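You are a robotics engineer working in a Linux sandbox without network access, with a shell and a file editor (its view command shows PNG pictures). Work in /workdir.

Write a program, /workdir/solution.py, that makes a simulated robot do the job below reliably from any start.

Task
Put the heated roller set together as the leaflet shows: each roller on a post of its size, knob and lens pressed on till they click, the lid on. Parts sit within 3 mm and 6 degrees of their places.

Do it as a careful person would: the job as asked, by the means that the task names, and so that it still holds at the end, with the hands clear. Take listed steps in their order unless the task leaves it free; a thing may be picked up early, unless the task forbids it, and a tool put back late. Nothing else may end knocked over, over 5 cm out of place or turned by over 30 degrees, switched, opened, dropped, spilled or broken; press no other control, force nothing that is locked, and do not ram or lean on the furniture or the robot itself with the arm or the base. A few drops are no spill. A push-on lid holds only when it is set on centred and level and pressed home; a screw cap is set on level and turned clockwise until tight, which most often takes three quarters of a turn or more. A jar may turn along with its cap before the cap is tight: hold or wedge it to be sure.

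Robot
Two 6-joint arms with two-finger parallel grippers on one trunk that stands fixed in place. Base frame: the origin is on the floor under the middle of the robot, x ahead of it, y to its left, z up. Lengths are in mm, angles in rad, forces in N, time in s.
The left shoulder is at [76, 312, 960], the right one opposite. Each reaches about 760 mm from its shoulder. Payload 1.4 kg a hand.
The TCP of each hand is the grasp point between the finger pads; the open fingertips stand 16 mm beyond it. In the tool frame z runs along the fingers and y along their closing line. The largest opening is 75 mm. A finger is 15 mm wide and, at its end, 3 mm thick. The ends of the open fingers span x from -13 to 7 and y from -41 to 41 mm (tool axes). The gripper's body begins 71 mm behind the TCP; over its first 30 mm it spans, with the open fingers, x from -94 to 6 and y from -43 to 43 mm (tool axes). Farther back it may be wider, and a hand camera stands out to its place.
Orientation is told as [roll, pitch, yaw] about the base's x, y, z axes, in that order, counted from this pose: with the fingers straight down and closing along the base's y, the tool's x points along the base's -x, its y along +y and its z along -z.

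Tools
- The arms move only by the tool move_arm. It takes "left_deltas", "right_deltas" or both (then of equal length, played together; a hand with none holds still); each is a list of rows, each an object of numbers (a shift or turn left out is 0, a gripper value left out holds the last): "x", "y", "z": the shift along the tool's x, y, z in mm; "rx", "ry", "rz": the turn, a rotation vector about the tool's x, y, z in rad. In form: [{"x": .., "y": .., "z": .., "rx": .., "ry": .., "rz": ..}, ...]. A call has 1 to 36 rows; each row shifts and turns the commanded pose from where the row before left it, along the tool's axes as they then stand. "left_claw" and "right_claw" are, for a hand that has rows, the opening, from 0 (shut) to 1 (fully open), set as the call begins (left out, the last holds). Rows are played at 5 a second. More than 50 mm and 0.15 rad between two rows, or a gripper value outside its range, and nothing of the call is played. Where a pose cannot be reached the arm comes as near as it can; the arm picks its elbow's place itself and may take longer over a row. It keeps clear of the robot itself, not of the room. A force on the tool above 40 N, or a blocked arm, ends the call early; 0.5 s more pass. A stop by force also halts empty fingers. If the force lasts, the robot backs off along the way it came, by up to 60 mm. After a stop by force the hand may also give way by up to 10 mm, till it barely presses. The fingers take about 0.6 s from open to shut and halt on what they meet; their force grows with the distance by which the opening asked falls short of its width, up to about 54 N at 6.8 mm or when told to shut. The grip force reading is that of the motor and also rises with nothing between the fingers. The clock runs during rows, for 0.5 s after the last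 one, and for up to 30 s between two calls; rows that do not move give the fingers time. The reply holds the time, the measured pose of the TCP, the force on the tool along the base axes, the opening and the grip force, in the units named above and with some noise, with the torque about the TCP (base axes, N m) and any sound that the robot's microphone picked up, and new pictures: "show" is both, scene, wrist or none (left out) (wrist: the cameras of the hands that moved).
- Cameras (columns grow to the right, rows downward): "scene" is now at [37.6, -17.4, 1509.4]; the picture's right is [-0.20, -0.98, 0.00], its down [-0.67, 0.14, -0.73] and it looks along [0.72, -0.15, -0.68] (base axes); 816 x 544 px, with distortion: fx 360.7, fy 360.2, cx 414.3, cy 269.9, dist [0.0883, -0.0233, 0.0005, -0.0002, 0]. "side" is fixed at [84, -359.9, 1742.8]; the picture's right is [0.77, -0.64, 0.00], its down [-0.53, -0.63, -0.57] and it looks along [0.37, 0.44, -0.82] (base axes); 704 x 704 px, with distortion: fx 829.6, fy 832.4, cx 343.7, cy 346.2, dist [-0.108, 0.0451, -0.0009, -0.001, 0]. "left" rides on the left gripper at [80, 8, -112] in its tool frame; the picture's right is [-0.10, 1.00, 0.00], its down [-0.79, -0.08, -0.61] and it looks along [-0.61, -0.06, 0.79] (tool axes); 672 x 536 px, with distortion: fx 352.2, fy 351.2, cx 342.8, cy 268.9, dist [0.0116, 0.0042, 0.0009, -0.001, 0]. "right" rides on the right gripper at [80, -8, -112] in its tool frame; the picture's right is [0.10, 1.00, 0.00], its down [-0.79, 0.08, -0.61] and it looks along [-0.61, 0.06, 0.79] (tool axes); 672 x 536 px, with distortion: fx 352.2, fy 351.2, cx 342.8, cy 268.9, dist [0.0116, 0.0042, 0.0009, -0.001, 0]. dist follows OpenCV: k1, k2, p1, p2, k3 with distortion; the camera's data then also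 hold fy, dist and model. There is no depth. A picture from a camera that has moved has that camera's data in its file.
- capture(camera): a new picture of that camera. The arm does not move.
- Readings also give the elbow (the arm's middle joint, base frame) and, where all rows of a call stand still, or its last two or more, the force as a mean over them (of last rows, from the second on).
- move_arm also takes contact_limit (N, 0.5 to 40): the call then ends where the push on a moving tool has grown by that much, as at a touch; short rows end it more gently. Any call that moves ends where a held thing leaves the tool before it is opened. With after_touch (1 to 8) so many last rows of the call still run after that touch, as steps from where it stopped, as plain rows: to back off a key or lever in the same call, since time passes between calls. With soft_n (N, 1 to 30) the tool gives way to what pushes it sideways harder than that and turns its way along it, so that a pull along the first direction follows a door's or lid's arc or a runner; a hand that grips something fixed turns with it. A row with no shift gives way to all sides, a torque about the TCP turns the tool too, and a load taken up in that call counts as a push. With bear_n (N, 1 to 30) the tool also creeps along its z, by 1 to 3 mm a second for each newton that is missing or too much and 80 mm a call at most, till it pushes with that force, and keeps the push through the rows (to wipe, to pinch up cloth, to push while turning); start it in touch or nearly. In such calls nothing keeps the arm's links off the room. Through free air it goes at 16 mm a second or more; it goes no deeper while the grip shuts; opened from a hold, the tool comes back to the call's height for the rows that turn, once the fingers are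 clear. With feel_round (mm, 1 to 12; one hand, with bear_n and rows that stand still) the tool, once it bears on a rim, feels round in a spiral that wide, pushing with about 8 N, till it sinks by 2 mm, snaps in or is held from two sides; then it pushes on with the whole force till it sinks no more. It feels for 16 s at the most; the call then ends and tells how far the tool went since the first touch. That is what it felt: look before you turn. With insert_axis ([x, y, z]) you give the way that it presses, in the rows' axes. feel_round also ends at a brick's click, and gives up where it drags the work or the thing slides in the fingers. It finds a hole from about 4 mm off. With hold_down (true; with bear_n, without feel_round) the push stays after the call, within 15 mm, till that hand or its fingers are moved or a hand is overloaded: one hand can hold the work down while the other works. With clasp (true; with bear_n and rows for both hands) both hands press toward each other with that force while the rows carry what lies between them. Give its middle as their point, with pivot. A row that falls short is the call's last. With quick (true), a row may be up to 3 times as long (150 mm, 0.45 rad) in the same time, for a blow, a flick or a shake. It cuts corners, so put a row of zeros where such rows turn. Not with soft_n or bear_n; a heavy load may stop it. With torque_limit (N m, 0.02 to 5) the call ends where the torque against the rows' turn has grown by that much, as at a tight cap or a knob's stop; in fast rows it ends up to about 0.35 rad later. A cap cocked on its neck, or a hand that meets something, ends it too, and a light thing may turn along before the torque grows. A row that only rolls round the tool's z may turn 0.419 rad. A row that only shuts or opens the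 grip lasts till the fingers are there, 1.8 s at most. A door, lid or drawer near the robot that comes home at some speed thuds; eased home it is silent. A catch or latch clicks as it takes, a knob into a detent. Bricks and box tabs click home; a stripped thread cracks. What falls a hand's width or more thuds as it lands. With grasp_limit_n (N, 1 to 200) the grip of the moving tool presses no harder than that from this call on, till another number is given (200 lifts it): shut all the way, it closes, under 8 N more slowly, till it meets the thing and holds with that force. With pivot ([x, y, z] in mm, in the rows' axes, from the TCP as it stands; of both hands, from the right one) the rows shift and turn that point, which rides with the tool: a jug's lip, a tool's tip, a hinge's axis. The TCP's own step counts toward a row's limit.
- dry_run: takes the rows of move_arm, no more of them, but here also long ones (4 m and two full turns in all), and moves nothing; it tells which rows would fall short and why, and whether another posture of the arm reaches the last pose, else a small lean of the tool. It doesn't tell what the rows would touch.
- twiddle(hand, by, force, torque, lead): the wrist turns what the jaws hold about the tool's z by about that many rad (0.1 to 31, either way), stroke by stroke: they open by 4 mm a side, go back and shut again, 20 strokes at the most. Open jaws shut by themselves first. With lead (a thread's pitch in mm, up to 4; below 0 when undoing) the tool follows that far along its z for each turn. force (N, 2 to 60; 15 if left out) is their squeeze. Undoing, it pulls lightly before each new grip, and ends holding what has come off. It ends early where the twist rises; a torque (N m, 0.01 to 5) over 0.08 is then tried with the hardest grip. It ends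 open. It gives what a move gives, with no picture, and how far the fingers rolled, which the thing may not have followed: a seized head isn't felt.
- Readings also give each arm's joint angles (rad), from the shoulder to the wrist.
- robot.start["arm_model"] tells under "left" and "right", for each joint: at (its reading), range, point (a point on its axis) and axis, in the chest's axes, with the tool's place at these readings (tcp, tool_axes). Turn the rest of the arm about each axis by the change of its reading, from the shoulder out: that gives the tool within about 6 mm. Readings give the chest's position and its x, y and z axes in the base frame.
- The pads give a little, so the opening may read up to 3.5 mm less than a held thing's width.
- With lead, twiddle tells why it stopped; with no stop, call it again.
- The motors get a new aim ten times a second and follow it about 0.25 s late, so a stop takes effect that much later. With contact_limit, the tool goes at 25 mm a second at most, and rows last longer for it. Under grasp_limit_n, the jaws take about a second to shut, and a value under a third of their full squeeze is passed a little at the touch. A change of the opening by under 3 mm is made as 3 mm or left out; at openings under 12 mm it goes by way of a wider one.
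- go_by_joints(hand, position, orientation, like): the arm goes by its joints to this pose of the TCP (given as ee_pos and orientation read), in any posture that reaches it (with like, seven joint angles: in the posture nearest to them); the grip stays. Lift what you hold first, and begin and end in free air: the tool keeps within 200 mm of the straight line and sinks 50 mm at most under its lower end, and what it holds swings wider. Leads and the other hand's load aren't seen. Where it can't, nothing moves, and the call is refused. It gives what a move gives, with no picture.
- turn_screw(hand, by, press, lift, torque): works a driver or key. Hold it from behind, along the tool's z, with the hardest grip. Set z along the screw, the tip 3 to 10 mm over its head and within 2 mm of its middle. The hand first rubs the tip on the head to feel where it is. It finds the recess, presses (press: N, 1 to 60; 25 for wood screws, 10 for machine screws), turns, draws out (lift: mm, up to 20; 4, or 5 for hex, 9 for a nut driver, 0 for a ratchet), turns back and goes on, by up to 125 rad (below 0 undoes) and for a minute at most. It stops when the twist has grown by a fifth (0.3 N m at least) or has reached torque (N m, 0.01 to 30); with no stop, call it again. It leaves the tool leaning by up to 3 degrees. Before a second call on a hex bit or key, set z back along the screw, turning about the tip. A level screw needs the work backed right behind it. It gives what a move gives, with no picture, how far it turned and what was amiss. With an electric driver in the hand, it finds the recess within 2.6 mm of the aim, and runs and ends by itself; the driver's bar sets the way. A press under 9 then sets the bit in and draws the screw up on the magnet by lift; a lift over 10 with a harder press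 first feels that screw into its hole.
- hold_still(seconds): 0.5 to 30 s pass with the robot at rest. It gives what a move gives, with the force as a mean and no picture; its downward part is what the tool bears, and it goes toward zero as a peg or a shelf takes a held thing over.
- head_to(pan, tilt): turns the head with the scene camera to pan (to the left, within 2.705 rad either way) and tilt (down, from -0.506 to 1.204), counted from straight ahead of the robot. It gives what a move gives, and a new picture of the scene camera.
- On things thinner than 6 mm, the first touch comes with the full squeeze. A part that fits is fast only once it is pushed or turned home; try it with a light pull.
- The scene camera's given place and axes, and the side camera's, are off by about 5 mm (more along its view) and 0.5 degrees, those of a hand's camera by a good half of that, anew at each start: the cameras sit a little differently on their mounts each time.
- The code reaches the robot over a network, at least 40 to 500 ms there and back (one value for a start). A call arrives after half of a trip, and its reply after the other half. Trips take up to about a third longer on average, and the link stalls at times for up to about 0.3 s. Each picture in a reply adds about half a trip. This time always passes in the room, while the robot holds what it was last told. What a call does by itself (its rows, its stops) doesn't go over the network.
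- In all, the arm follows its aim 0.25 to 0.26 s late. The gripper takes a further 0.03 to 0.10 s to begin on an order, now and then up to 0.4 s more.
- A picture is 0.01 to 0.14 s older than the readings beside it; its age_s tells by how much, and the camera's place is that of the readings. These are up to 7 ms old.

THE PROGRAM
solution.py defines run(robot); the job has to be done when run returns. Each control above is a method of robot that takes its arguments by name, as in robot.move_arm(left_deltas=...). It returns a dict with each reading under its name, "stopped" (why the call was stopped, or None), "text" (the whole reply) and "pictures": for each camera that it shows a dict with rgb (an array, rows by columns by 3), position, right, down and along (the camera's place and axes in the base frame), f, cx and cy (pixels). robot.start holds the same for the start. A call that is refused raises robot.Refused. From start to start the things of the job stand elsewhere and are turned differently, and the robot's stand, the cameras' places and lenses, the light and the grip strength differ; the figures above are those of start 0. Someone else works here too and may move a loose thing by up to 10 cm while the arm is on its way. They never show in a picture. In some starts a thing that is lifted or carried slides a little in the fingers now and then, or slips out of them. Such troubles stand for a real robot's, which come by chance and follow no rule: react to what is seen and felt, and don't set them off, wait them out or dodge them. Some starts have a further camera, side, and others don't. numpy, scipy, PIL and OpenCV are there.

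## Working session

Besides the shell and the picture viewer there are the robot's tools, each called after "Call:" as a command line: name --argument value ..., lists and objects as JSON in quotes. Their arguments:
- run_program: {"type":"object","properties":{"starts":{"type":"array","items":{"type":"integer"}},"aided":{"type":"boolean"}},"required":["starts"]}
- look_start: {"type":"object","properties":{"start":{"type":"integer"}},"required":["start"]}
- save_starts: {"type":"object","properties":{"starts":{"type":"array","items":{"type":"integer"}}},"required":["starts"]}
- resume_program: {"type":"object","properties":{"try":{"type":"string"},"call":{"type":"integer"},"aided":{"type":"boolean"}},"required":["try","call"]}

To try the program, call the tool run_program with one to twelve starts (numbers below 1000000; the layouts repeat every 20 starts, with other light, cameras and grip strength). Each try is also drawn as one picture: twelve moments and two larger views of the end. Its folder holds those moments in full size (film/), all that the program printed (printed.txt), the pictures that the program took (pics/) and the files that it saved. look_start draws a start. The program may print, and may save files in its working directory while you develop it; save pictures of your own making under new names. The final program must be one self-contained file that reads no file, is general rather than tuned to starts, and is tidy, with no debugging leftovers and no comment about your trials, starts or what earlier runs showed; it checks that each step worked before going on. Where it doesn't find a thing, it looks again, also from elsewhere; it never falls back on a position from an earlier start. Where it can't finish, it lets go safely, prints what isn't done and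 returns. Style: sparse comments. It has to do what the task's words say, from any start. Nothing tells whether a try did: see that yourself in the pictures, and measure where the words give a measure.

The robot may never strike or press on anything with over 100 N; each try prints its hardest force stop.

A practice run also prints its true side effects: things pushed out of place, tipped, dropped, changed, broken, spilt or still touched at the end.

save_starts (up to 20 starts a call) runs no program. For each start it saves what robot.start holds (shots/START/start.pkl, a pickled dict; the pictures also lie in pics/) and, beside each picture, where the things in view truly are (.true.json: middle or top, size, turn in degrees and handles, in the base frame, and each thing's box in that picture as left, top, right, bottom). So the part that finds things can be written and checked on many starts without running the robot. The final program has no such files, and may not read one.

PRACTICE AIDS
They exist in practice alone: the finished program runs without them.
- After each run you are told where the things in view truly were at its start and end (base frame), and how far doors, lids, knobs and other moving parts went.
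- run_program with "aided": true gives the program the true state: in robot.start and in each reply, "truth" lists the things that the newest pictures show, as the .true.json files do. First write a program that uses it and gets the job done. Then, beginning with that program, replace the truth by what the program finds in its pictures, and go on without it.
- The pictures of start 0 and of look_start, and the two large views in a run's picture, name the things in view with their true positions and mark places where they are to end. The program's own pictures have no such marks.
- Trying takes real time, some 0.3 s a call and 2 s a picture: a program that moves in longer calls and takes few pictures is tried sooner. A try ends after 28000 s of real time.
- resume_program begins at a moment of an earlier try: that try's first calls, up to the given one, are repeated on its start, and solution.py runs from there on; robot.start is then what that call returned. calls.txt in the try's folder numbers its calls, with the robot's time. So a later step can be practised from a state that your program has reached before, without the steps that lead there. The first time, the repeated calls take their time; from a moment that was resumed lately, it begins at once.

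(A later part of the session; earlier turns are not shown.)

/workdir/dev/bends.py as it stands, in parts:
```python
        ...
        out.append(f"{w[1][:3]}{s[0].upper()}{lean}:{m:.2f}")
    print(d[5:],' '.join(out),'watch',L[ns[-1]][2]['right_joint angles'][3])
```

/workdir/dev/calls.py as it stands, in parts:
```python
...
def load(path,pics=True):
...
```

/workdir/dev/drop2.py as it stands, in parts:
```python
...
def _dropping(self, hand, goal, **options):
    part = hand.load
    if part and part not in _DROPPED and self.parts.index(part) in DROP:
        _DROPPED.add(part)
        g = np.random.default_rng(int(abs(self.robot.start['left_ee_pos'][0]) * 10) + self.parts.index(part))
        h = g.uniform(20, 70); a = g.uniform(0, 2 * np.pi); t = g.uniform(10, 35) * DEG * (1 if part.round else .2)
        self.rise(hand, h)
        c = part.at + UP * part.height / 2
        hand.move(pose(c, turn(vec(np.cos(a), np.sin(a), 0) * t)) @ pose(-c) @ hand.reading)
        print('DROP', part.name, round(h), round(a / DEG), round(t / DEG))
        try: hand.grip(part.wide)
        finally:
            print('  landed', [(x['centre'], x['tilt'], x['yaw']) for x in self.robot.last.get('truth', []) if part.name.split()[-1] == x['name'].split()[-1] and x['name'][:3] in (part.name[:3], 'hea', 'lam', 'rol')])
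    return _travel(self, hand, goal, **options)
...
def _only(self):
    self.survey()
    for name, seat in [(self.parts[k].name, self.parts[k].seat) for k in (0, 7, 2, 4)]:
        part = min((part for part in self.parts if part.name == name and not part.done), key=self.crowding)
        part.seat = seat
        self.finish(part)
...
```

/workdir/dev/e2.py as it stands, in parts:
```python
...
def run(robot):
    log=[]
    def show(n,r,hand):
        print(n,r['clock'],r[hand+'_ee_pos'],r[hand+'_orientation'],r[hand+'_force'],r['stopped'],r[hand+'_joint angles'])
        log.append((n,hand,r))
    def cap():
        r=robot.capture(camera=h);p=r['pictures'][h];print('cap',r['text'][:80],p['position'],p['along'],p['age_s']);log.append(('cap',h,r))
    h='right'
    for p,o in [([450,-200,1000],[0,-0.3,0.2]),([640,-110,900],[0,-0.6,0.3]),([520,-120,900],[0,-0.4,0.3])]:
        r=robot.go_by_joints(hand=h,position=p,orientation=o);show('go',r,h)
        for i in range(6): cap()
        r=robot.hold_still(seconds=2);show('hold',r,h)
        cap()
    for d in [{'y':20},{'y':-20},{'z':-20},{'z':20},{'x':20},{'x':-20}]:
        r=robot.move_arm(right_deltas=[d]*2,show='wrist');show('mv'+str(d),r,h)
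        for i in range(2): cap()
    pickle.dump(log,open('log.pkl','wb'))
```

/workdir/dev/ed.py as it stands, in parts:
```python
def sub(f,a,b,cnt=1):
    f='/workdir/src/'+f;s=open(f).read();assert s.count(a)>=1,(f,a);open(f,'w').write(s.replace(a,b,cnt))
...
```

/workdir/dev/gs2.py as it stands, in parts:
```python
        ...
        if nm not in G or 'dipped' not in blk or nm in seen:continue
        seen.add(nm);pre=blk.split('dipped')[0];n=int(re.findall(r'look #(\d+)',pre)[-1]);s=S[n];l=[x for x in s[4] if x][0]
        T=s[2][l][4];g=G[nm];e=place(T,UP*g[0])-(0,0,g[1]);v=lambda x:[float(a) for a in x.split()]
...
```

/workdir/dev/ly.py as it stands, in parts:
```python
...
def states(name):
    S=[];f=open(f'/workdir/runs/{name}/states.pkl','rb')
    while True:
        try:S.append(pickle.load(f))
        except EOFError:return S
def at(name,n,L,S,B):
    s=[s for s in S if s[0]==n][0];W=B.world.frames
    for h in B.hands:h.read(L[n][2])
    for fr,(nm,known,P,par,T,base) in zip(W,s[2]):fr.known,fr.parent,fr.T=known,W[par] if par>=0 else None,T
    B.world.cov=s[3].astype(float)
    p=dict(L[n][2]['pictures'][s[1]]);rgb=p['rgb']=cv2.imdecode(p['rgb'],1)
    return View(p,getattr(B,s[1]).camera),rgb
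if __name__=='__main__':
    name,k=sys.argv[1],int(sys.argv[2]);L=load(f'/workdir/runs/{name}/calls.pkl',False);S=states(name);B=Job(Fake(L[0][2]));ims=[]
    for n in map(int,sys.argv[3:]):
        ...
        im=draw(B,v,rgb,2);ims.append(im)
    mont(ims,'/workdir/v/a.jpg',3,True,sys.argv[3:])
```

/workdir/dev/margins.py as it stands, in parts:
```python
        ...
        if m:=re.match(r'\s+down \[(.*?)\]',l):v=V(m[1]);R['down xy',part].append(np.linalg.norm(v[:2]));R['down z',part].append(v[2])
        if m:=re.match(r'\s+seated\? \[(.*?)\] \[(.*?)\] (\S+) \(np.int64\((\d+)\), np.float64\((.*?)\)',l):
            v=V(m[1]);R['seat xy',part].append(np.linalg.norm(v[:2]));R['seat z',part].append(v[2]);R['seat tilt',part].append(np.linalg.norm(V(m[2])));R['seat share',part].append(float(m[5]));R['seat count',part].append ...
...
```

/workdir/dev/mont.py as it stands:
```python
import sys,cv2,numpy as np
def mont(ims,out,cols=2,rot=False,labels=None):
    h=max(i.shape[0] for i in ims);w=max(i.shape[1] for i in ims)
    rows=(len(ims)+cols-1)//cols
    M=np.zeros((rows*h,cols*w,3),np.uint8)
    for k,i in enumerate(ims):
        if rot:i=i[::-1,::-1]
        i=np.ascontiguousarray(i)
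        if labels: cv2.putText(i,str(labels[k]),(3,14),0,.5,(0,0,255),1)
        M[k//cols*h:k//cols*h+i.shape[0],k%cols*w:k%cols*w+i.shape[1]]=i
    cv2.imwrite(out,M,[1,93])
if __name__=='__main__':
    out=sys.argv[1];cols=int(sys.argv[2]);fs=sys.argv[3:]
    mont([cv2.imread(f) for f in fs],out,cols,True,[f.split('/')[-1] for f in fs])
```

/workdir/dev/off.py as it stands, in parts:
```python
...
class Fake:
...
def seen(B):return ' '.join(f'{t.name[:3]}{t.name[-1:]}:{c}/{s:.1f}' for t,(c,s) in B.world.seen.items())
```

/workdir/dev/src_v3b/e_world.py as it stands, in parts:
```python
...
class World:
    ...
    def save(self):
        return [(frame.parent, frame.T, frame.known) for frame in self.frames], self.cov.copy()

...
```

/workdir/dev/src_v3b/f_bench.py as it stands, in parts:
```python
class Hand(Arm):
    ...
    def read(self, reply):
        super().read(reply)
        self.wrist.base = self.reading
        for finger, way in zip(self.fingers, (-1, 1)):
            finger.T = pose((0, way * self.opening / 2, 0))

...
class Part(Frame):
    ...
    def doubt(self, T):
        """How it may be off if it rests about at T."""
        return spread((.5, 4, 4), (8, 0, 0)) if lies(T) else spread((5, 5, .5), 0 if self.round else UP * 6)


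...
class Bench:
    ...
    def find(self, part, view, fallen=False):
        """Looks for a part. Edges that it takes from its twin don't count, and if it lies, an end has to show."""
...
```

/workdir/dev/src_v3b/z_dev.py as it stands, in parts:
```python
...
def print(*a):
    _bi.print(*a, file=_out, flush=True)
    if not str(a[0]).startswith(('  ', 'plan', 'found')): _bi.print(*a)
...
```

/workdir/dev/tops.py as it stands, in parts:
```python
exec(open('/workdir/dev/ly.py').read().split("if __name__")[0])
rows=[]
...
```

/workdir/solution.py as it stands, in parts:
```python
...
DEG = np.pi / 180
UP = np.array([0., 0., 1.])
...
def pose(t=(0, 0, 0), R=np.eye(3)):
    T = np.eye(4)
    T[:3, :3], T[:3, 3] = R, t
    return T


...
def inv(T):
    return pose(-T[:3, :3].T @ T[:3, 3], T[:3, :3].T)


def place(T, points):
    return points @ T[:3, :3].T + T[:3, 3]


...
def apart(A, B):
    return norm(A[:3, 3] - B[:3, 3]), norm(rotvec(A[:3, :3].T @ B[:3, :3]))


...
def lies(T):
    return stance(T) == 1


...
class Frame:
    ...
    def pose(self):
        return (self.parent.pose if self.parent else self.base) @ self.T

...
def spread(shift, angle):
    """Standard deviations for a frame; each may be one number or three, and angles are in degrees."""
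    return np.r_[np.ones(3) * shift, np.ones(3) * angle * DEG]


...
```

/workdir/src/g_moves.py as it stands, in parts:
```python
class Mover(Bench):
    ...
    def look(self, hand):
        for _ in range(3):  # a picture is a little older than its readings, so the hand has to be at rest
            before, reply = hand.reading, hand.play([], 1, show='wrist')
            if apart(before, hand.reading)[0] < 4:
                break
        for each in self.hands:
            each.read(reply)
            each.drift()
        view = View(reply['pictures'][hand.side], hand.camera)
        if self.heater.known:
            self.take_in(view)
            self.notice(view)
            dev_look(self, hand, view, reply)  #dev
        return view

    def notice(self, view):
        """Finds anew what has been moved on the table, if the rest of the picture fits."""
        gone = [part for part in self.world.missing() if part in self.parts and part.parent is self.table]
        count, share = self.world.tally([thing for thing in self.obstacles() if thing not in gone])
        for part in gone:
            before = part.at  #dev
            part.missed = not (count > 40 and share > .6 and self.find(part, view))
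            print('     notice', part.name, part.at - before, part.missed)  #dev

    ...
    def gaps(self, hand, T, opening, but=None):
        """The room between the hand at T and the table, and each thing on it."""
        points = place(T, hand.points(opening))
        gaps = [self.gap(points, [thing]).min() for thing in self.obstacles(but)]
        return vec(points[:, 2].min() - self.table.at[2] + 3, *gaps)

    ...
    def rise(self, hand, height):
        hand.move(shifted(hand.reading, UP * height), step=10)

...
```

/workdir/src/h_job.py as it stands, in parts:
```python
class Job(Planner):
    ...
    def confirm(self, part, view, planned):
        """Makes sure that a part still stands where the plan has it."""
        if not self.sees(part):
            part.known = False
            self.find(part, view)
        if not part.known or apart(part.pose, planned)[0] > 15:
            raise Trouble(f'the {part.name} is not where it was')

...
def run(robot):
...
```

```bash
cd /workdir; python3 - <<'E'
import pickle,numpy as np,subprocess
np.set_printoptions(precision=2,suppress=True,linewidth=200)
f=open('runs/047_start1/calls.pkl','rb');L=[]
try:
    while True:
        n,k,r=pickle.load(f);r.pop('pictures',None);L.append((n,k,r))
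except EOFError: pass
for i in [*range(70,79),*range(102,123)]:
    n,k,r=L[i];t=r['text'].split('clock')[0][:110].replace('\n',' | ')
    if 'show' not in k: print(i,len(k.get('right_deltas',[])),np.array(r['right_ee_pos']).round(),np.array(r['right_orientation']),np.array(r['right_joint angles'])[[0,1,3,4,5,6]],np.array(r['right_force']).round(),t)
subprocess.run(['python3','dev/mont.py','v/b.jpg','4',*[f'runs/047_start1/o{n:03d}.jpg' for n in (69,73,76,81,103,105,109,119)]],cwd='/workdir')
from PIL import Image
im=Image.open('/workdir/v/b.jpg');im.thumbnail((1800,1800));im.save('/workdir/v/a.jpg',quality=88)
E
```

```text
70 18 [ 570. -191.  811.] [-0.1  -0.44  0.06] [0.25 0.89 1.24 0.59 1.75 0.18] [0. 1. 2.] 
72 17 [ 541. -160.  799.] [-0.06 -0.14 -0.89] [0.26 1.2  0.67 1.27 1.72 1.15] [-1.  0.  1.] 
74 6 [ 549. -187.  760.] [-0.14 -0.19 -0.89] [0.23 1.41 0.4  1.38 1.81 1.14] [ 4.  2. -2.] 
77 4 [ 569. -183.  790.] [-0.03 -0.25 -0.91] [0.23 1.23 0.63 1.2  1.81 1.13] [-5. -1.  2.] 
78 7 [ 591. -178.  830.] [ 0.15 -0.32 -0.96] [0.23 1.03 0.87 0.96 1.81 1.13] [-2.  2. 19.] 
102 21 [ 541. -151.  800.] [-0.02 -0.13 -1.04] [0.26 1.15 0.75 1.23 1.7  1.3 ] [ 1. -1.  1.] 
104 7 [ 552. -187.  785.] [-0.11 -0.23 -1.04] [0.23 1.28 0.55 1.35 1.82 1.28] [2. 1. 1.] 
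106 4 [ 554. -192.  765.] [-0.13 -0.23 -1.  ] [0.22 1.37 0.45 1.36 1.83 1.24] [ 4.  2. -0.] 
107 5 [ 563. -191.  800.] [-0.07 -0.25 -1.01] [0.22 1.28 0.48 1.36 1.83 1.23] [-0. -0.  0.] 
108 4 [ 564. -191.  795.] [-0.04 -0.26 -1.02] [0.22 1.23 0.62 1.26 1.83 1.24] [-6. -1. -1.] 
110 5 [ 557. -181.  769.] [-0.1  -0.24 -1.02] [0.24 1.34 0.5  1.32 1.83 1.27] [ 1.  0. -0.] 
111 4 [ 561. -180.  769.] [-0.09 -0.24 -1.02] [0.24 1.35 0.46 1.33 1.83 1.27] [ 3.  2. -1.] 
112 4 [ 559. -178.  776.] [-0.09 -0.24 -1.02] [0.24 1.36 0.42 1.38 1.83 1.28] [5. 1. 1.] 
114 5 [ 565. -176.  766.] [-0.07 -0.24 -1.02] [0.24 1.39 0.41 1.34 1.83 1.28] [ 2. -1.  2.] 
115 4 [ 564. -176.  772.] [-0.07 -0.25 -1.03] [0.24 1.34 0.48 1.31 1.83 1.28] [-6. -2.  0.] 
116 4 [ 559. -177.  751.] [-0.11 -0.23 -1.02] [0.24 1.45 0.34 1.38 1.83 1.28] [ 3.  1. -2.] 
120 36 [ 585. -162.  791.] [ 0.12 -1.18 -1.21] [0.51 1.4  0.56 1.24 2.75 1.68] [ 0. -0.  7.] 
121 25 [ 581. -143.  858.] [ 0.5  -1.45 -1.5 ] [0.59 1.44 0.39 1.49 3.03 1.81] [ 2.  0. -0.] 
122 7 [ 574. -148.  898.] [-0.33 -1.46 -0.67] [0.59 1.33 0.43 1.54 3.03 1.7 ] [ 1.  1. -2.] 
```

View /workdir/v/a.jpg

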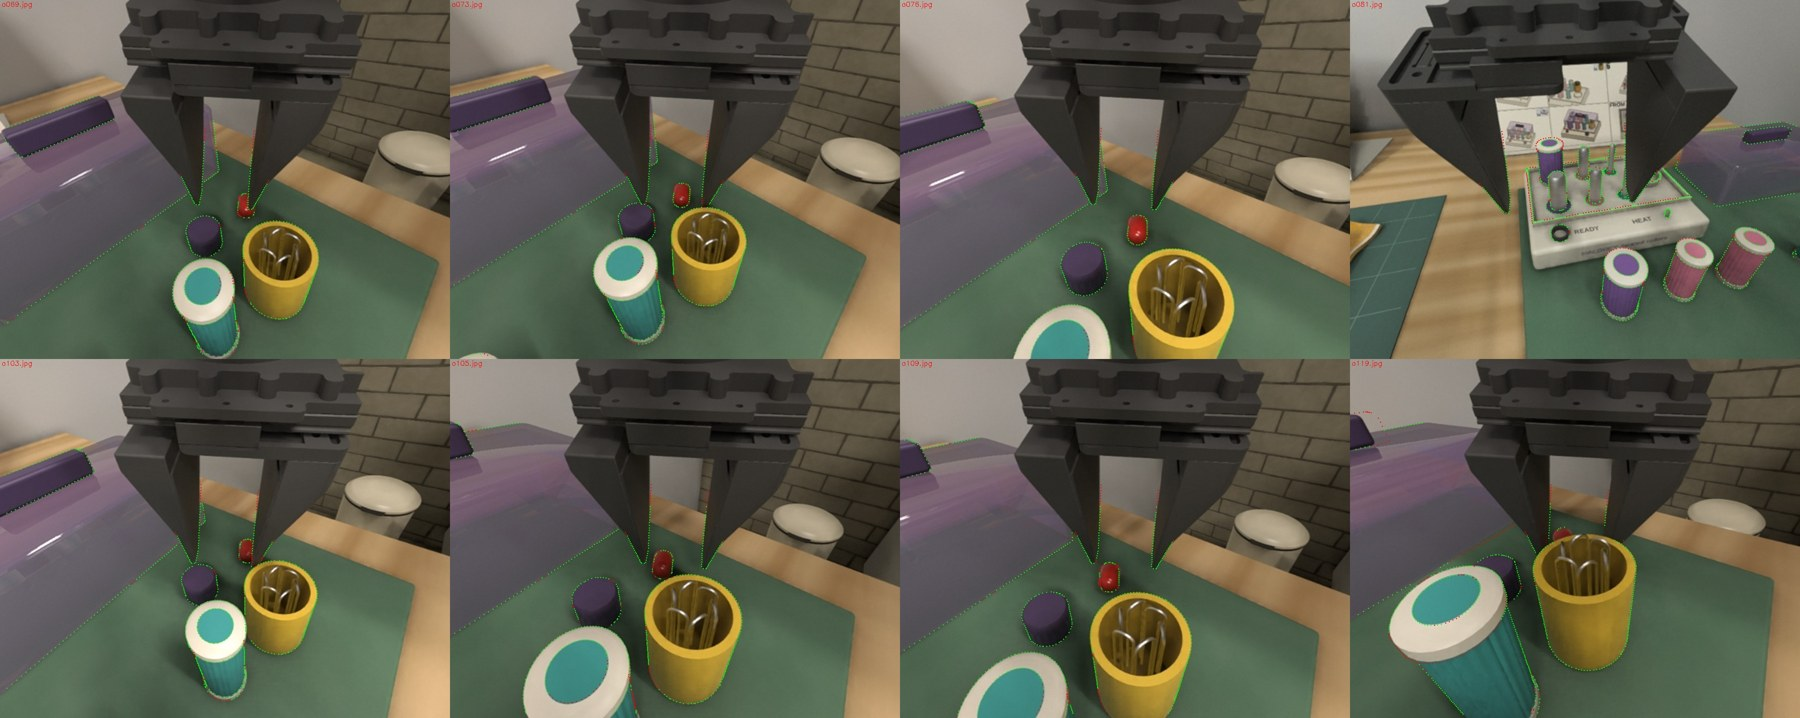

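```bash
cd /workdir; python3 - <<'E'
exec(open('dev/ed.py').read())
sub('h_job.py','''        if not part.known or apart(part.pose, planned)[0] > 15:
''','''        if not part.known or apart(part.pose, planned)[0] > 15 or part.pose[:3, 2] @ planned[:3, 2] < .85:
''')
sub('g_moves.py','''self.find(part, view))
            print('     notice\'''','''self.find(part, view, lies(part.pose)))
            print('     notice\'''')
sub('f_bench.py','''        """How it may be off if it rests about at T."""
        return spread((.5, 4, 4), (8, 0, 0)) if lies(T) else spread((5, 5, .5), 0 if self.round else UP * 6)
''','''        """How it may be off if it rests about at T. A roller's size tells if it has come to lie beside the board."""
        if not lies(T):
            return spread((5, 5, .5), 0 if self.round else UP * 6)
        return spread((.5, 4, 4), (8, 0, 0)) if self.clicks else spread(5, (8, 4, 0))
''')
sub('g_moves.py','''        """The room between the hand at T and the table, and each thing on it."""
        points = place(T, hand.points(opening))
''','''        """The room between the hand at T and the table, and each thing on it. The table may be lower by a part."""
        points, floor = place(T, hand.points(opening)), self.table.at[2]
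        if but and lies(but.pose) and apart(but.pose, T)[0] < 80:
            floor = min(floor, place(but.pose, but.skin)[:, 2].min())
''')
sub('g_moves.py',"points[:, 2].min() - self.table.at[2] + 3, *gaps","points[:, 2].min() - floor + 3, *gaps")
E
dev/mk.sh; cp solution.py dev/sol_dev.py; head -5 dev/off.py | cut -c1-200
cat > dev/ly2.py <<'E'
"""replays the search after a slip: ly2.py RUN"""
exec(open('/workdir/dev/ly.py').read().split("if __name__")[0])
import re,builtins
name=sys.argv[1];L=load(f'/workdir/runs/{name}/calls.pkl',False);S=states(name);B=Job(Fake(L[0][2]))
t=open(f'/workdir/runs/{name}/log.txt').read()
_p=builtins.print
def print(*a):pass
for m in re.finditer(r'the (\w+ roller) has slipped out\.\n(.*?)(\nplan|Trying|$)',t,re.S):
    for n in map(int,re.findall(r'look #(\d+)',m.group(2))[:3]):
        v,rgb=at(name,n,L,S,B)
        s=[s for s in S if s[0]==int(re.findall(r'look #(\d+)',m.group(2))[0])][0]
        k=[i for i,fr in enumerate(s[2]) if fr[0]==m.group(1) and not fr[1]][0];p=B.world.frames[k];p.known=False
        ok=B.find(p,v,True)
        T=[x for x in L[n][2].get('truth',[]) if x['name']==p.name and x['tilt']>20]
        c=place(inv(B.heater.pose)@p.pose,UP*p.height/2)+(638,160,748)
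        _p(name,n,p.name,ok,ok and (c.round(1),round(np.arccos(p.pose[2,2])/DEG),B.world.seen.get(p)),[(x['centre'],x['tilt']) for x in T])
E
(for r in 047_start17 047_start2; do python3 dev/ly2.py $r; done > /tmp/l1 2>&1 & for r in 047_start8 047_start13; do python3 dev/ly2.py $r; done > /tmp/l2 2>&1; wait); cat /tmp/l1 /tmp/l2 | sed 's/np.int64//g;s/np.float64//g;s/array//g' | cut -c1-190; cp dev/final_v3.py solution.py
```

```text
import sys,os,pickle,glob,time
sys.path.insert(0,'/workdir/dev')
from mont import mont
from calls import load
for f in sorted(glob.glob('/workdir/src/[a-y]_*.py')):exec(compile(open(f).read(),f,'exec'))
047_start17 22 large roller False False [([490.0, 320.0, 759.0], 90)]
047_start17 24 large roller True (([488.8, 320.3, 759.9]), 89, ((37), (0.918918918918919))) [([490.0, 320.0, 759.0], 90)]
047_start17 26 large roller False False [([490.0, 320.0, 759.0], 90)]
047_start2 21 large roller False False [([510.0, 309.0, 763.0], 97)]
047_start2 23 large roller True (([508.7, 309.1, 762.9]), 97, ((37), (0.7297297297297297))) [([510.0, 309.0, 763.0], 97)]
047_start2 25 large roller False False [([510.0, 309.0, 763.0], 97)]
047_start8 21 large roller True (([484.2, 252.9, 779.4]), 0, ((78), (0.9487179487179487))) []
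047_start8 23 large roller True (([483.9, 252.6, 779.4]), 0, ((78), (0.9230769230769231))) []
047_start8 150 medium roller True (([499.8, 117.1, 779.4]), 0, ((70), (0.9285714285714286))) []
047_start8 153 medium roller True (([499.6, 116.7, 779.5]), 0, ((59), (0.9322033898305084))) []
047_start8 186 small roller False False [([517.0, -26.0, 761.0], 90)]
047_start8 189 small roller True (([516.2, -26.7, 761.8]), 90, ((40), (0.925))) [([517.0, -26.0, 761.0], 90)]
047_start8 192 small roller False False [([517.0, -26.0, 761.0], 90)]
047_start13 21 large roller True (([499.8, 267.5, 779.4]), 0, ((77), (0.948051948051948))) []
047_start13 23 large roller True (([499.9, 267.1, 779.4]), 0, ((78), (0.9487179487179487))) []
047_start13 141 medium roller True (([510.1, 120.6, 779.3]), 0, ((69), (0.927536231884058))) []
047_start13 144 medium roller True (([510.1, 120.5, 779.4]), 0, ((57), (0.9473684210526315))) []
047_start13 178 small roller True (([526.9,   7.2, 758. ]), 91, ((39), (0.9743589743589743))) [([525.0, 4.0, 761.0], 90)]
047_start13 181 small roller False False [([525.0, 4.0, 761.0], 90)]
```

```bash
cd /workdir; python3 - <<'E'
exec(open('dev/ed.py').read())
sub('h_job.py',"planned[:3, 2] < .85:","planned[:3, 2] < .5:")
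t=open('dev/drop2.py').read()
t=t.replace("        self.rise(hand, h)\n","        if part.name == 'large roller': a, t = g.uniform(-.5, .5), g.uniform(12, 24) * DEG\n        self.rise(hand, h)\n").replace('> 1250','> 1000').replace('(0, 7, 2, 4)','(0, 2, 7)')
open('dev/drop3.py','w').write(t)
E
dev/mk.sh dev/drop3.py
```

```text
(no output)
```

```bash
cd /workdir && ls dev src && cat dev/drop3.py && md5sum dev/final_v3.py solution.py && cat dev/final.sh dev/mk.sh
```

```text
dev:
__pycache__
askew.py
askew2.py
ba.pkl
ba.py
ba2.pkl
ba2.py
bends.py
c1.py
c2.py
c3.py
cal.pkl
cal.py
calls.py
cam.py
col.py
crop.py
drop.py
drop2.py
drop3.py
e1.py
e2.py
ed.py
eng.py
err.py
fh.py
fh2.py
final.sh
final_v1.py
final_v2.py
final_v3.py
fing.py
fl.py
fl2.py
fl3.py
fl4.py
flip.py
gm.py
gs.py
gs2.py
h.py
idf.py
j2.py
joff.py
kin.py
lc.py
le.py
leads.py
lr.py
lt.py
ly.py
ly2.py
m.py
margins.py
mk.sh
mont.py
moved.py
mv.py
o1.py
odd.py
off.py
p1.py
p2.py
p3.py
p4.py
p5.py
p6.py
p7.py
pa.py
pr.py
pr2.py
prs.py
q.py
q2.py
q3.py
q4.py
rect.py
replay.py
res.py
rs.py
seq.py
sfm.py
sl3.py
sl4.py
sl5.py
sl6.py
slid.py
slide.py
slides.py
slides2.py
sol012.py
sol013.py
sol014.py
sol_dev.py
src013
src014
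src022
src_before_v3
src_old
src_v1
src_v3b
st.py
sv.py
t1.py
t2.py
t3.py
t4.py
thr.py
thread.py
tops.py
tracks.pkl
views.pkl
z.py

src:
a_base.py
b_arm.py
c_shapes.py
d_view.py
e_world.py
f_bench.py
g_moves.py
h_job.py
z_dev.py


_travel, _DROPPED, _finish = Mover.travel, set(), Job.finish
DROP = (0, 1, 2, 3, 4, 5, 7)
def _dropping(self, hand, goal, **options):
    part = hand.load
    if part and part not in _DROPPED and self.parts.index(part) in DROP:
        _DROPPED.add(part)
        g = np.random.default_rng(int(abs(self.robot.start['left_ee_pos'][0]) * 10) + self.parts.index(part))
        h = g.uniform(20, 70); a = g.uniform(0, 2 * np.pi); t = g.uniform(10, 35) * DEG * (1 if part.round else .2)
        if part.name == 'large roller': a, t = g.uniform(-.5, .5), g.uniform(12, 24) * DEG
        self.rise(hand, h)
        c = part.at + UP * part.height / 2
        hand.move(pose(c, turn(vec(np.cos(a), np.sin(a), 0) * t)) @ pose(-c) @ hand.reading)
        print('DROP', part.name, round(h), round(a / DEG), round(t / DEG))
        try: hand.grip(part.wide)
        finally:
            print('  landed', [(x['centre'], x['tilt'], x['yaw']) for x in self.robot.last.get('truth', []) if part.name.split()[-1] == x['name'].split()[-1] and x['name'][:3] in (part.name[:3], 'hea', 'lam', 'rol')])
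    return _travel(self, hand, goal, **options)
Mover.travel = _dropping
def _going_on(self, part):
    try: _finish(self, part)
    except Trouble as t:
        print('GAVE UP', t)
        self.free_hands()
Job.finish = _going_on
import time as _t0
_T0, _look = _t0.time(), Mover.look
def _timed(self, hand):
    global _T0
    if _t0.time() - _T0 > 1000:
        _T0 += 1e6
        raise RuntimeError('time is up')
    return _look(self, hand)
Mover.look = _timed
def _only(self):
    self.survey()
    for name, seat in [(self.parts[k].name, self.parts[k].seat) for k in (0, 2, 7)]:
        part = min((part for part in self.parts if part.name == name and not part.done), key=self.crowding)
        part.seat = seat
        self.finish(part)
Job.assemble = _only
bd11a432bdfd5645158f0ea3e3d5892b  dev/final_v3.py
9a909719143bfe2977823528c41237d3  solution.py
#!/bin/sh
cd /workdir
python3 - <<'P'
import glob,re
t='\n\n\n'.join(''.join(l for l in open(f) if not l.rstrip().endswith('#dev')).strip('\n') for f in sorted(glob.glob('src/[a-y]_*.py')))+'\n'
assert '\n\n\n\n' not in t
open('solution.py','w').write(t)
for i,l in enumerate(t.split('\n'),1):
    if len(l)>120 or l!=l.rstrip(): print(i,len(l),l)
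P
python3 -m py_compile solution.py; wc solution.py; md5sum solution.py
#!/bin/sh
cd /workdir; cat src/[a-y]_*.py $1 src/z_dev.py > solution.py; python3 -m py_compile solution.py
```

Call:
run_program --starts '[17,2,37,22,8,1]' --aided true

```text
start 17: the program ran to its end; ended at 437 s after 179 calls; force stops 0; side effects: none; picture: runs/048_start17/film.png
truly, at the start (base frame, mm): large roller middle [503.0, 257.0, 779.0], turned 180.0 degrees; large roller middle [503.0, 187.0, 779.0], turned 180.0 degrees; medium roller middle [503.0, 119.0, 779.0], turned 180.0 degrees; medium roller middle [503.0, 55.0, 779.0], turned 180.0 degrees; small roller middle [503.0, -45.0, 779.0], turned 180.0 degrees; small roller middle [503.0, -103.0, 779.0], turned 180.0 degrees; pin cup middle [503.0, -197.0, 774.0], turned 180.0 degrees; roller lid middle [661.0, -110.0, 793.0], turned -90.0 degrees; heat knob middle [553.0, -140.0, 757.0], turned 180.0 degrees; lamp lens middle [563.0, -200.0, 758.0], turned 180.0 degrees; green work board middle [575.0, 25.0, 744.0], turned -90.0 degrees; roller heater middle [638.0, 160.0, 791.0], turned -90.0 degrees
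truly, at the end (base frame, mm): large roller middle [684.0, 227.0, 815.0], turned -178.0 degrees; large roller middle [503.0, 187.0, 779.0], turned 180.0 degrees; medium roller middle [685.0, 178.0, 815.0], turned -160.0 degrees; medium roller middle [503.0, 55.0, 779.0], turned 180.0 degrees; small roller middle [503.0, -45.0, 779.0], turned 180.0 degrees; small roller middle [503.0, -103.0, 779.0], turned 180.0 degrees; pin cup middle [503.0, -197.0, 774.0], turned 180.0 degrees; roller lid middle [661.0, -110.0, 793.0], turned -90.0 degrees; heat knob middle [553.0, -140.0, 757.0], turned 180.0 degrees; lamp lens middle [573.0, 235.0, 794.0], turned 116.0 degrees
DROP large roller 27 -9 18
Trying again: the large roller has slipped out.
DROP medium roller 36 251 17
Trying again: the medium roller has slipped out.
DROP lens 23 160 18
Trying again: the lens has slipped out.
Not done: large roller, medium roller, small roller, small roller, pin cup, knob, lid.
calls 179 clock 437.1 real 605 cpu 113

start 2: the program ran to its end; ended at 650 s after 198 calls; force stops 0; side effects: none; picture: runs/048_start2/film.png
truly, at the start (base frame, mm): large roller middle [503.0, 257.0, 779.0], turned 180.0 degrees; large roller middle [503.0, 187.0, 779.0], turned 180.0 degrees; medium roller middle [503.0, 119.0, 779.0], turned 180.0 degrees; medium roller middle [503.0, 55.0, 779.0], turned 180.0 degrees; small roller middle [503.0, -45.0, 779.0], turned 180.0 degrees; small roller middle [503.0, -103.0, 779.0], turned 180.0 degrees; pin cup middle [503.0, -197.0, 774.0], turned 180.0 degrees; roller lid middle [661.0, -110.0, 793.0], turned -90.0 degrees; heat knob middle [553.0, -140.0, 757.0], turned 180.0 degrees; lamp lens middle [563.0, -200.0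, 758.0], turned 180.0 degrees; hair towel middle [576.0, 576.0, 763.0], its own corners [[556.0, 567.0, 745.0], [682.0, 479.0, 748.0], [667.0, 660.0, 745.0], [465.0, 712.0, 745.0]], 33% lying open
truly, at the end (base frame, mm): large roller middle [684.0, 227.0, 815.0], turned 177.0 degrees; large roller middle [503.0, 187.0, 779.0], turned 180.0 degrees; medium roller middle [685.0, 178.0, 815.0], turned -157.0 degrees; medium roller middle [503.0, 55.0, 779.0], turned 180.0 degrees; small roller middle [503.0, -45.0, 779.0], turned 180.0 degrees; small roller middle [503.0, -103.0, 779.0], turned 180.0 degrees; pin cup middle [503.0, -197.0, 774.0], turned 180.0 degrees; roller lid middle [661.0, -110.0, 793.0], turned -90.0 degrees; heat knob middle [553.0, -140.0, 757.0], turned 180.0 degrees; lamp lens middle [573.0, 235.0, 794.0], turned -68.0 degrees; hair towel middle [576.0, 576.0, 763.0], its own corners [[556.0, 567.0, 745.0], [682.0, 479.0, 748.0], [667.0, 660.0, 745.0], [465.0, 712.0, 745.0]], 33% lying open
DROP large roller 51 -25 21
Trying again: the large roller has slipped out.
DROP medium roller 36 88 22
Trying again: the medium roller has slipped out.
DROP lens 68 143 26
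Trying again: the lens has slipped out.
Trying again: the lens is not where it was.
Not done: large roller, medium roller, small roller, small roller, pin cup, knob, lid.
calls 198 clock 649.5 real 993 cpu 293

start 37: the program ran to its end; ended at 662 s after 190 calls; force stops 0; side effects: hr lens is still touched; picture: runs/048_start37/film.png
truly, at the start (base frame, mm): large roller middle [503.0, 257.0, 779.0], turned 180.0 degrees; large roller middle [503.0, 187.0, 779.0], turned 180.0 degrees; medium roller middle [503.0, 119.0, 779.0], turned 180.0 degrees; medium roller middle [503.0, 55.0, 779.0], turned 180.0 degrees; small roller middle [503.0, -45.0, 779.0], turned 180.0 degrees; small roller middle [503.0, -103.0, 779.0], turned 180.0 degrees; pin cup middle [503.0, -197.0, 774.0], turned 180.0 degrees; roller lid middle [661.0, -110.0, 793.0], turned -90.0 degrees; heat knob middle [553.0, -140.0, 757.0], turned 180.0 degrees; lamp lens middle [563.0, -200.0, 758.0], turned 180.0 degrees; hair towel middle [576.0, 576.0, 763.0], its own corners [[556.0, 567.0, 745.0], [682.0, 479.0, 748.0], [667.0, 660.0, 745.0], [465.0, 712.0, 745.0]], 33% lying open
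truly, at the end (base frame, mm): large roller middle [684.0, 228.0, 815.0], turned 180.0 degrees; large roller middle [502.0, 188.0, 779.0], turned -179.0 degrees; medium roller middle [526.0, 165.0, 763.0], turned 151.0 degrees; medium roller middle [503.0, 55.0, 779.0], turned 180.0 degrees; small roller middle [503.0, -45.0, 779.0], turned 180.0 degrees; small roller middle [503.0, -103.0, 779.0], turned 180.0 degrees; pin cup middle [503.0, -197.0, 774.0], turned 180.0 degrees; roller lid middle [661.0, -110.0, 793.0], turned -90.0 degrees; heat knob middle [553.0, -140.0, 757.0], turned 180.0 degrees; lamp lens middle [311.0, -360.0, 1009.0], turned 87.0 degrees; hair towel middle [576.0, 576.0, 763.0], its own corners [[556.0, 567.0, 745.0], [682.0, 479.0, 748.0], [667.0, 660.0, 745.0], [465.0, 712.0, 745.0]], 33% lying open
DROP large roller 43 10 16
Trying again: the large roller has slipped out.
DROP medium roller 66 327 14
Trying again: the medium roller has slipped out.
Trying again: no hand can take the medium roller to its place.
Trying again: no hand can take the medium roller to its place.
Trying again: no hand can take the medium roller to its place.
Trying again: no hand can take the medium roller to its place.
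Trying again: no hand can take the medium roller to its place.
Trying again: no hand can take the medium roller to its place.
Trying again: no hand can take the medium roller to its place.
Trying again: no hand can take the medium roller to its place.
GAVE UP no hand can take the medium roller to its place
DROP lens 56 16 20
Trying again: the lens has slipped out.
Stopped: time is up.
Not done: large roller, medium roller, medium roller, small roller, small roller, pin cup, lens, knob, lid.
calls 190 clock 662.1 real 1013 cpu 320

start 22: the program ran to its end; ended at 489 s after 181 calls; force stops 0; side effects: none; picture: runs/048_start22/film.png
truly, at the start (base frame, mm): large roller middle [503.0, 257.0, 779.0], turned 180.0 degrees; large roller middle [503.0, 187.0, 779.0], turned 180.0 degrees; medium roller middle [503.0, 119.0, 779.0], turned 180.0 degrees; medium roller middle [503.0, 55.0, 779.0], turned 180.0 degrees; small roller middle [503.0, -45.0, 779.0], turned 180.0 degrees; small roller middle [503.0, -103.0, 779.0], turned 180.0 degrees; pin cup middle [503.0, -197.0, 774.0], turned 180.0 degrees; roller lid middle [661.0, -110.0, 793.0], turned -90.0 degrees; heat knob middle [553.0, -140.0, 757.0], turned 180.0 degrees; lamp lens middle [563.0, -200.0, 758.0], turned 180.0 degrees; green work board middle [575.0, 25.0, 744.0], turned -90.0 degrees; roller heater middle [638.0, 160.0, 791.0], turned -90.0 degrees
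truly, at the end (base frame, mm): large roller middle [685.0, 227.0, 815.0], turned 177.0 degrees; large roller middle [503.0, 187.0, 779.0], turned 180.0 degrees; medium roller middle [685.0, 178.0, 815.0], turned -158.0 degrees; medium roller middle [503.0, 55.0, 779.0], turned 180.0 degrees; small roller middle [503.0, -45.0, 779.0], turned 180.0 degrees; small roller middle [503.0, -103.0, 779.0], turned 180.0 degrees; pin cup middle [503.0, -197.0, 774.0], turned 180.0 degrees; roller lid middle [661.0, -110.0, 793.0], turned -90.0 degrees; heat knob middle [553.0, -140.0, 757.0], turned 180.0 degrees; lamp lens middle [573.0, 235.0, 794.0], turned -71.0 degrees
DROP large roller 59 -6 21
Trying again: the large roller has slipped out.
DROP medium roller 23 88 14
Trying again: the medium roller has slipped out.
DROP lens 42 199 31
Trying again: the lens has slipped out.
Not done: large roller, medium roller, small roller, small roller, pin cup, knob, lid.
calls 181 clock 489.0 real 726 cpu 159

start 8: the program ran to its end; ended at 669 s after 207 calls; force stops 0; side effects: none; picture: runs/048_start8/film.png
truly, at the start (base frame, mm): large roller middle [503.0, 257.0, 779.0], turned 180.0 degrees; large roller middle [503.0, 187.0, 779.0], turned 180.0 degrees; medium roller middle [503.0, 119.0, 779.0], turned 180.0 degrees; medium roller middle [503.0, 55.0, 779.0], turned 180.0 degrees; small roller middle [503.0, -45.0, 779.0], turned 180.0 degrees; small roller middle [503.0, -103.0, 779.0], turned 180.0 degrees; pin cup middle [503.0, -197.0, 774.0], turned 180.0 degrees; roller lid middle [661.0, -110.0, 793.0], turned -90.0 degrees; heat knob middle [553.0, -140.0, 757.0], turned 180.0 degrees; lamp lens middle [563.0, -200.0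, 758.0], turned 180.0 degrees; hair towel middle [576.0, 576.0, 763.0], its own corners [[556.0, 567.0, 745.0], [682.0, 479.0, 748.0], [667.0, 660.0, 745.0], [465.0, 712.0, 745.0]], 33% lying open
truly, at the end (base frame, mm): large roller middle [685.0, 228.0, 815.0], turned -176.0 degrees; large roller middle [503.0, 187.0, 779.0], turned 180.0 degrees; medium roller middle [685.0, 178.0, 815.0], turned 20.0 degrees; medium roller middle [503.0, 55.0, 779.0], turned -180.0 degrees; small roller middle [503.0, -45.0, 779.0], turned 180.0 degrees; small roller middle [503.0, -103.0, 779.0], turned 180.0 degrees; pin cup middle [503.0, -197.0, 774.0], turned 180.0 degrees; roller lid middle [661.0, -110.0, 793.0], turned -90.0 degrees; heat knob middle [553.0, -140.0, 757.0], turned 180.0 degrees; lamp lens middle [454.0, 242.0, 755.0], turned -11.0 degrees; hair towel middle [576.0, 576.0, 763.0], its own corners [[556.0, 567.0, 745.0], [682.0, 479.0, 748.0], [667.0, 660.0, 745.0], [465.0, 712.0, 745.0]], 33% lying open
DROP large roller 23 23 20
Trying again: the large roller has slipped out.
DROP medium roller 56 5 20
Trying again: the medium roller has slipped out.
Trying again: the medium roller has slipped out.
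DROP lens 53 173 16
Trying again: the lens has slipped out.
Trying again: the lens is not where it was.
Stopped: time is up.
Not done: large roller, medium roller, small roller, small roller, pin cup, lens, knob, lid.
calls 207 clock 669.0 real 1002 cpu 252

start 1: the program ran to its end; ended at 632 s after 174 calls; force stops 0; side effects: none; picture: runs/048_start1/film.png
truly, at the start (base frame, mm): large roller middle [503.0, 257.0, 779.0], turned 180.0 degrees; large roller middle [503.0, 187.0, 779.0], turned 180.0 degrees; medium roller middle [503.0, 119.0, 779.0], turned 180.0 degrees; medium roller middle [503.0, 55.0, 779.0], turned 180.0 degrees; small roller middle [503.0, -45.0, 779.0], turned 180.0 degrees; small roller middle [503.0, -103.0, 779.0], turned 180.0 degrees; pin cup middle [503.0, -197.0, 774.0], turned 180.0 degrees; roller lid middle [661.0, -110.0, 793.0], turned -90.0 degrees; heat knob middle [553.0, -140.0, 757.0], turned 180.0 degrees; lamp lens middle [563.0, -200.0, 758.0], turned 180.0 degrees; green work board middle [575.0, 25.0, 744.0], turned -90.0 degrees; roller heater middle [638.0, 160.0, 791.0], turned -90.0 degrees
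truly, at the end (base frame, mm): large roller middle [684.0, 227.0, 815.0], turned 57.0 degrees; large roller middle [503.0, 187.0, 779.0], turned 180.0 degrees; medium roller middle [685.0, 178.0, 815.0], turned -159.0 degrees; medium roller middle [503.0, 55.0, 779.0], turned 180.0 degrees; small roller middle [503.0, -45.0, 779.0], turned 180.0 degrees; small roller middle [503.0, -103.0, 779.0], turned 180.0 degrees; pin cup middle [503.0, -197.0, 774.0], turned 180.0 degrees; roller lid middle [661.0, -110.0, 793.0], turned -90.0 degrees; heat knob middle [553.0, -140.0, 757.0], turned 180.0 degrees; lamp lens middle [561.0, -163.0, 755.0], turned -143.0 degrees
DROP large roller 27 -6 23
Trying again: the large roller has slipped out.
DROP medium roller 42 76 21
Trying again: the medium roller has slipped out.
DROP lens 67 36 20
Trying again: the lens has slipped out.
Trying again: the right arm was held up.
Trying again: no hand can take the lens to its place.
Trying again: no hand can take the lens to its place.
Trying again: no hand can take the lens to its place.
Trying again: no hand can take the lens to its place.
Trying again: the lens is not where it was.
Trying again: the right arm was held up.
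Trying again: the lens is not where it was.
GAVE UP the right arm was held up
Not done: large roller, medium roller, small roller, small roller, pin cup, lens, knob, lid.
calls 174 clock 631.9 real 971 cpu 343
```

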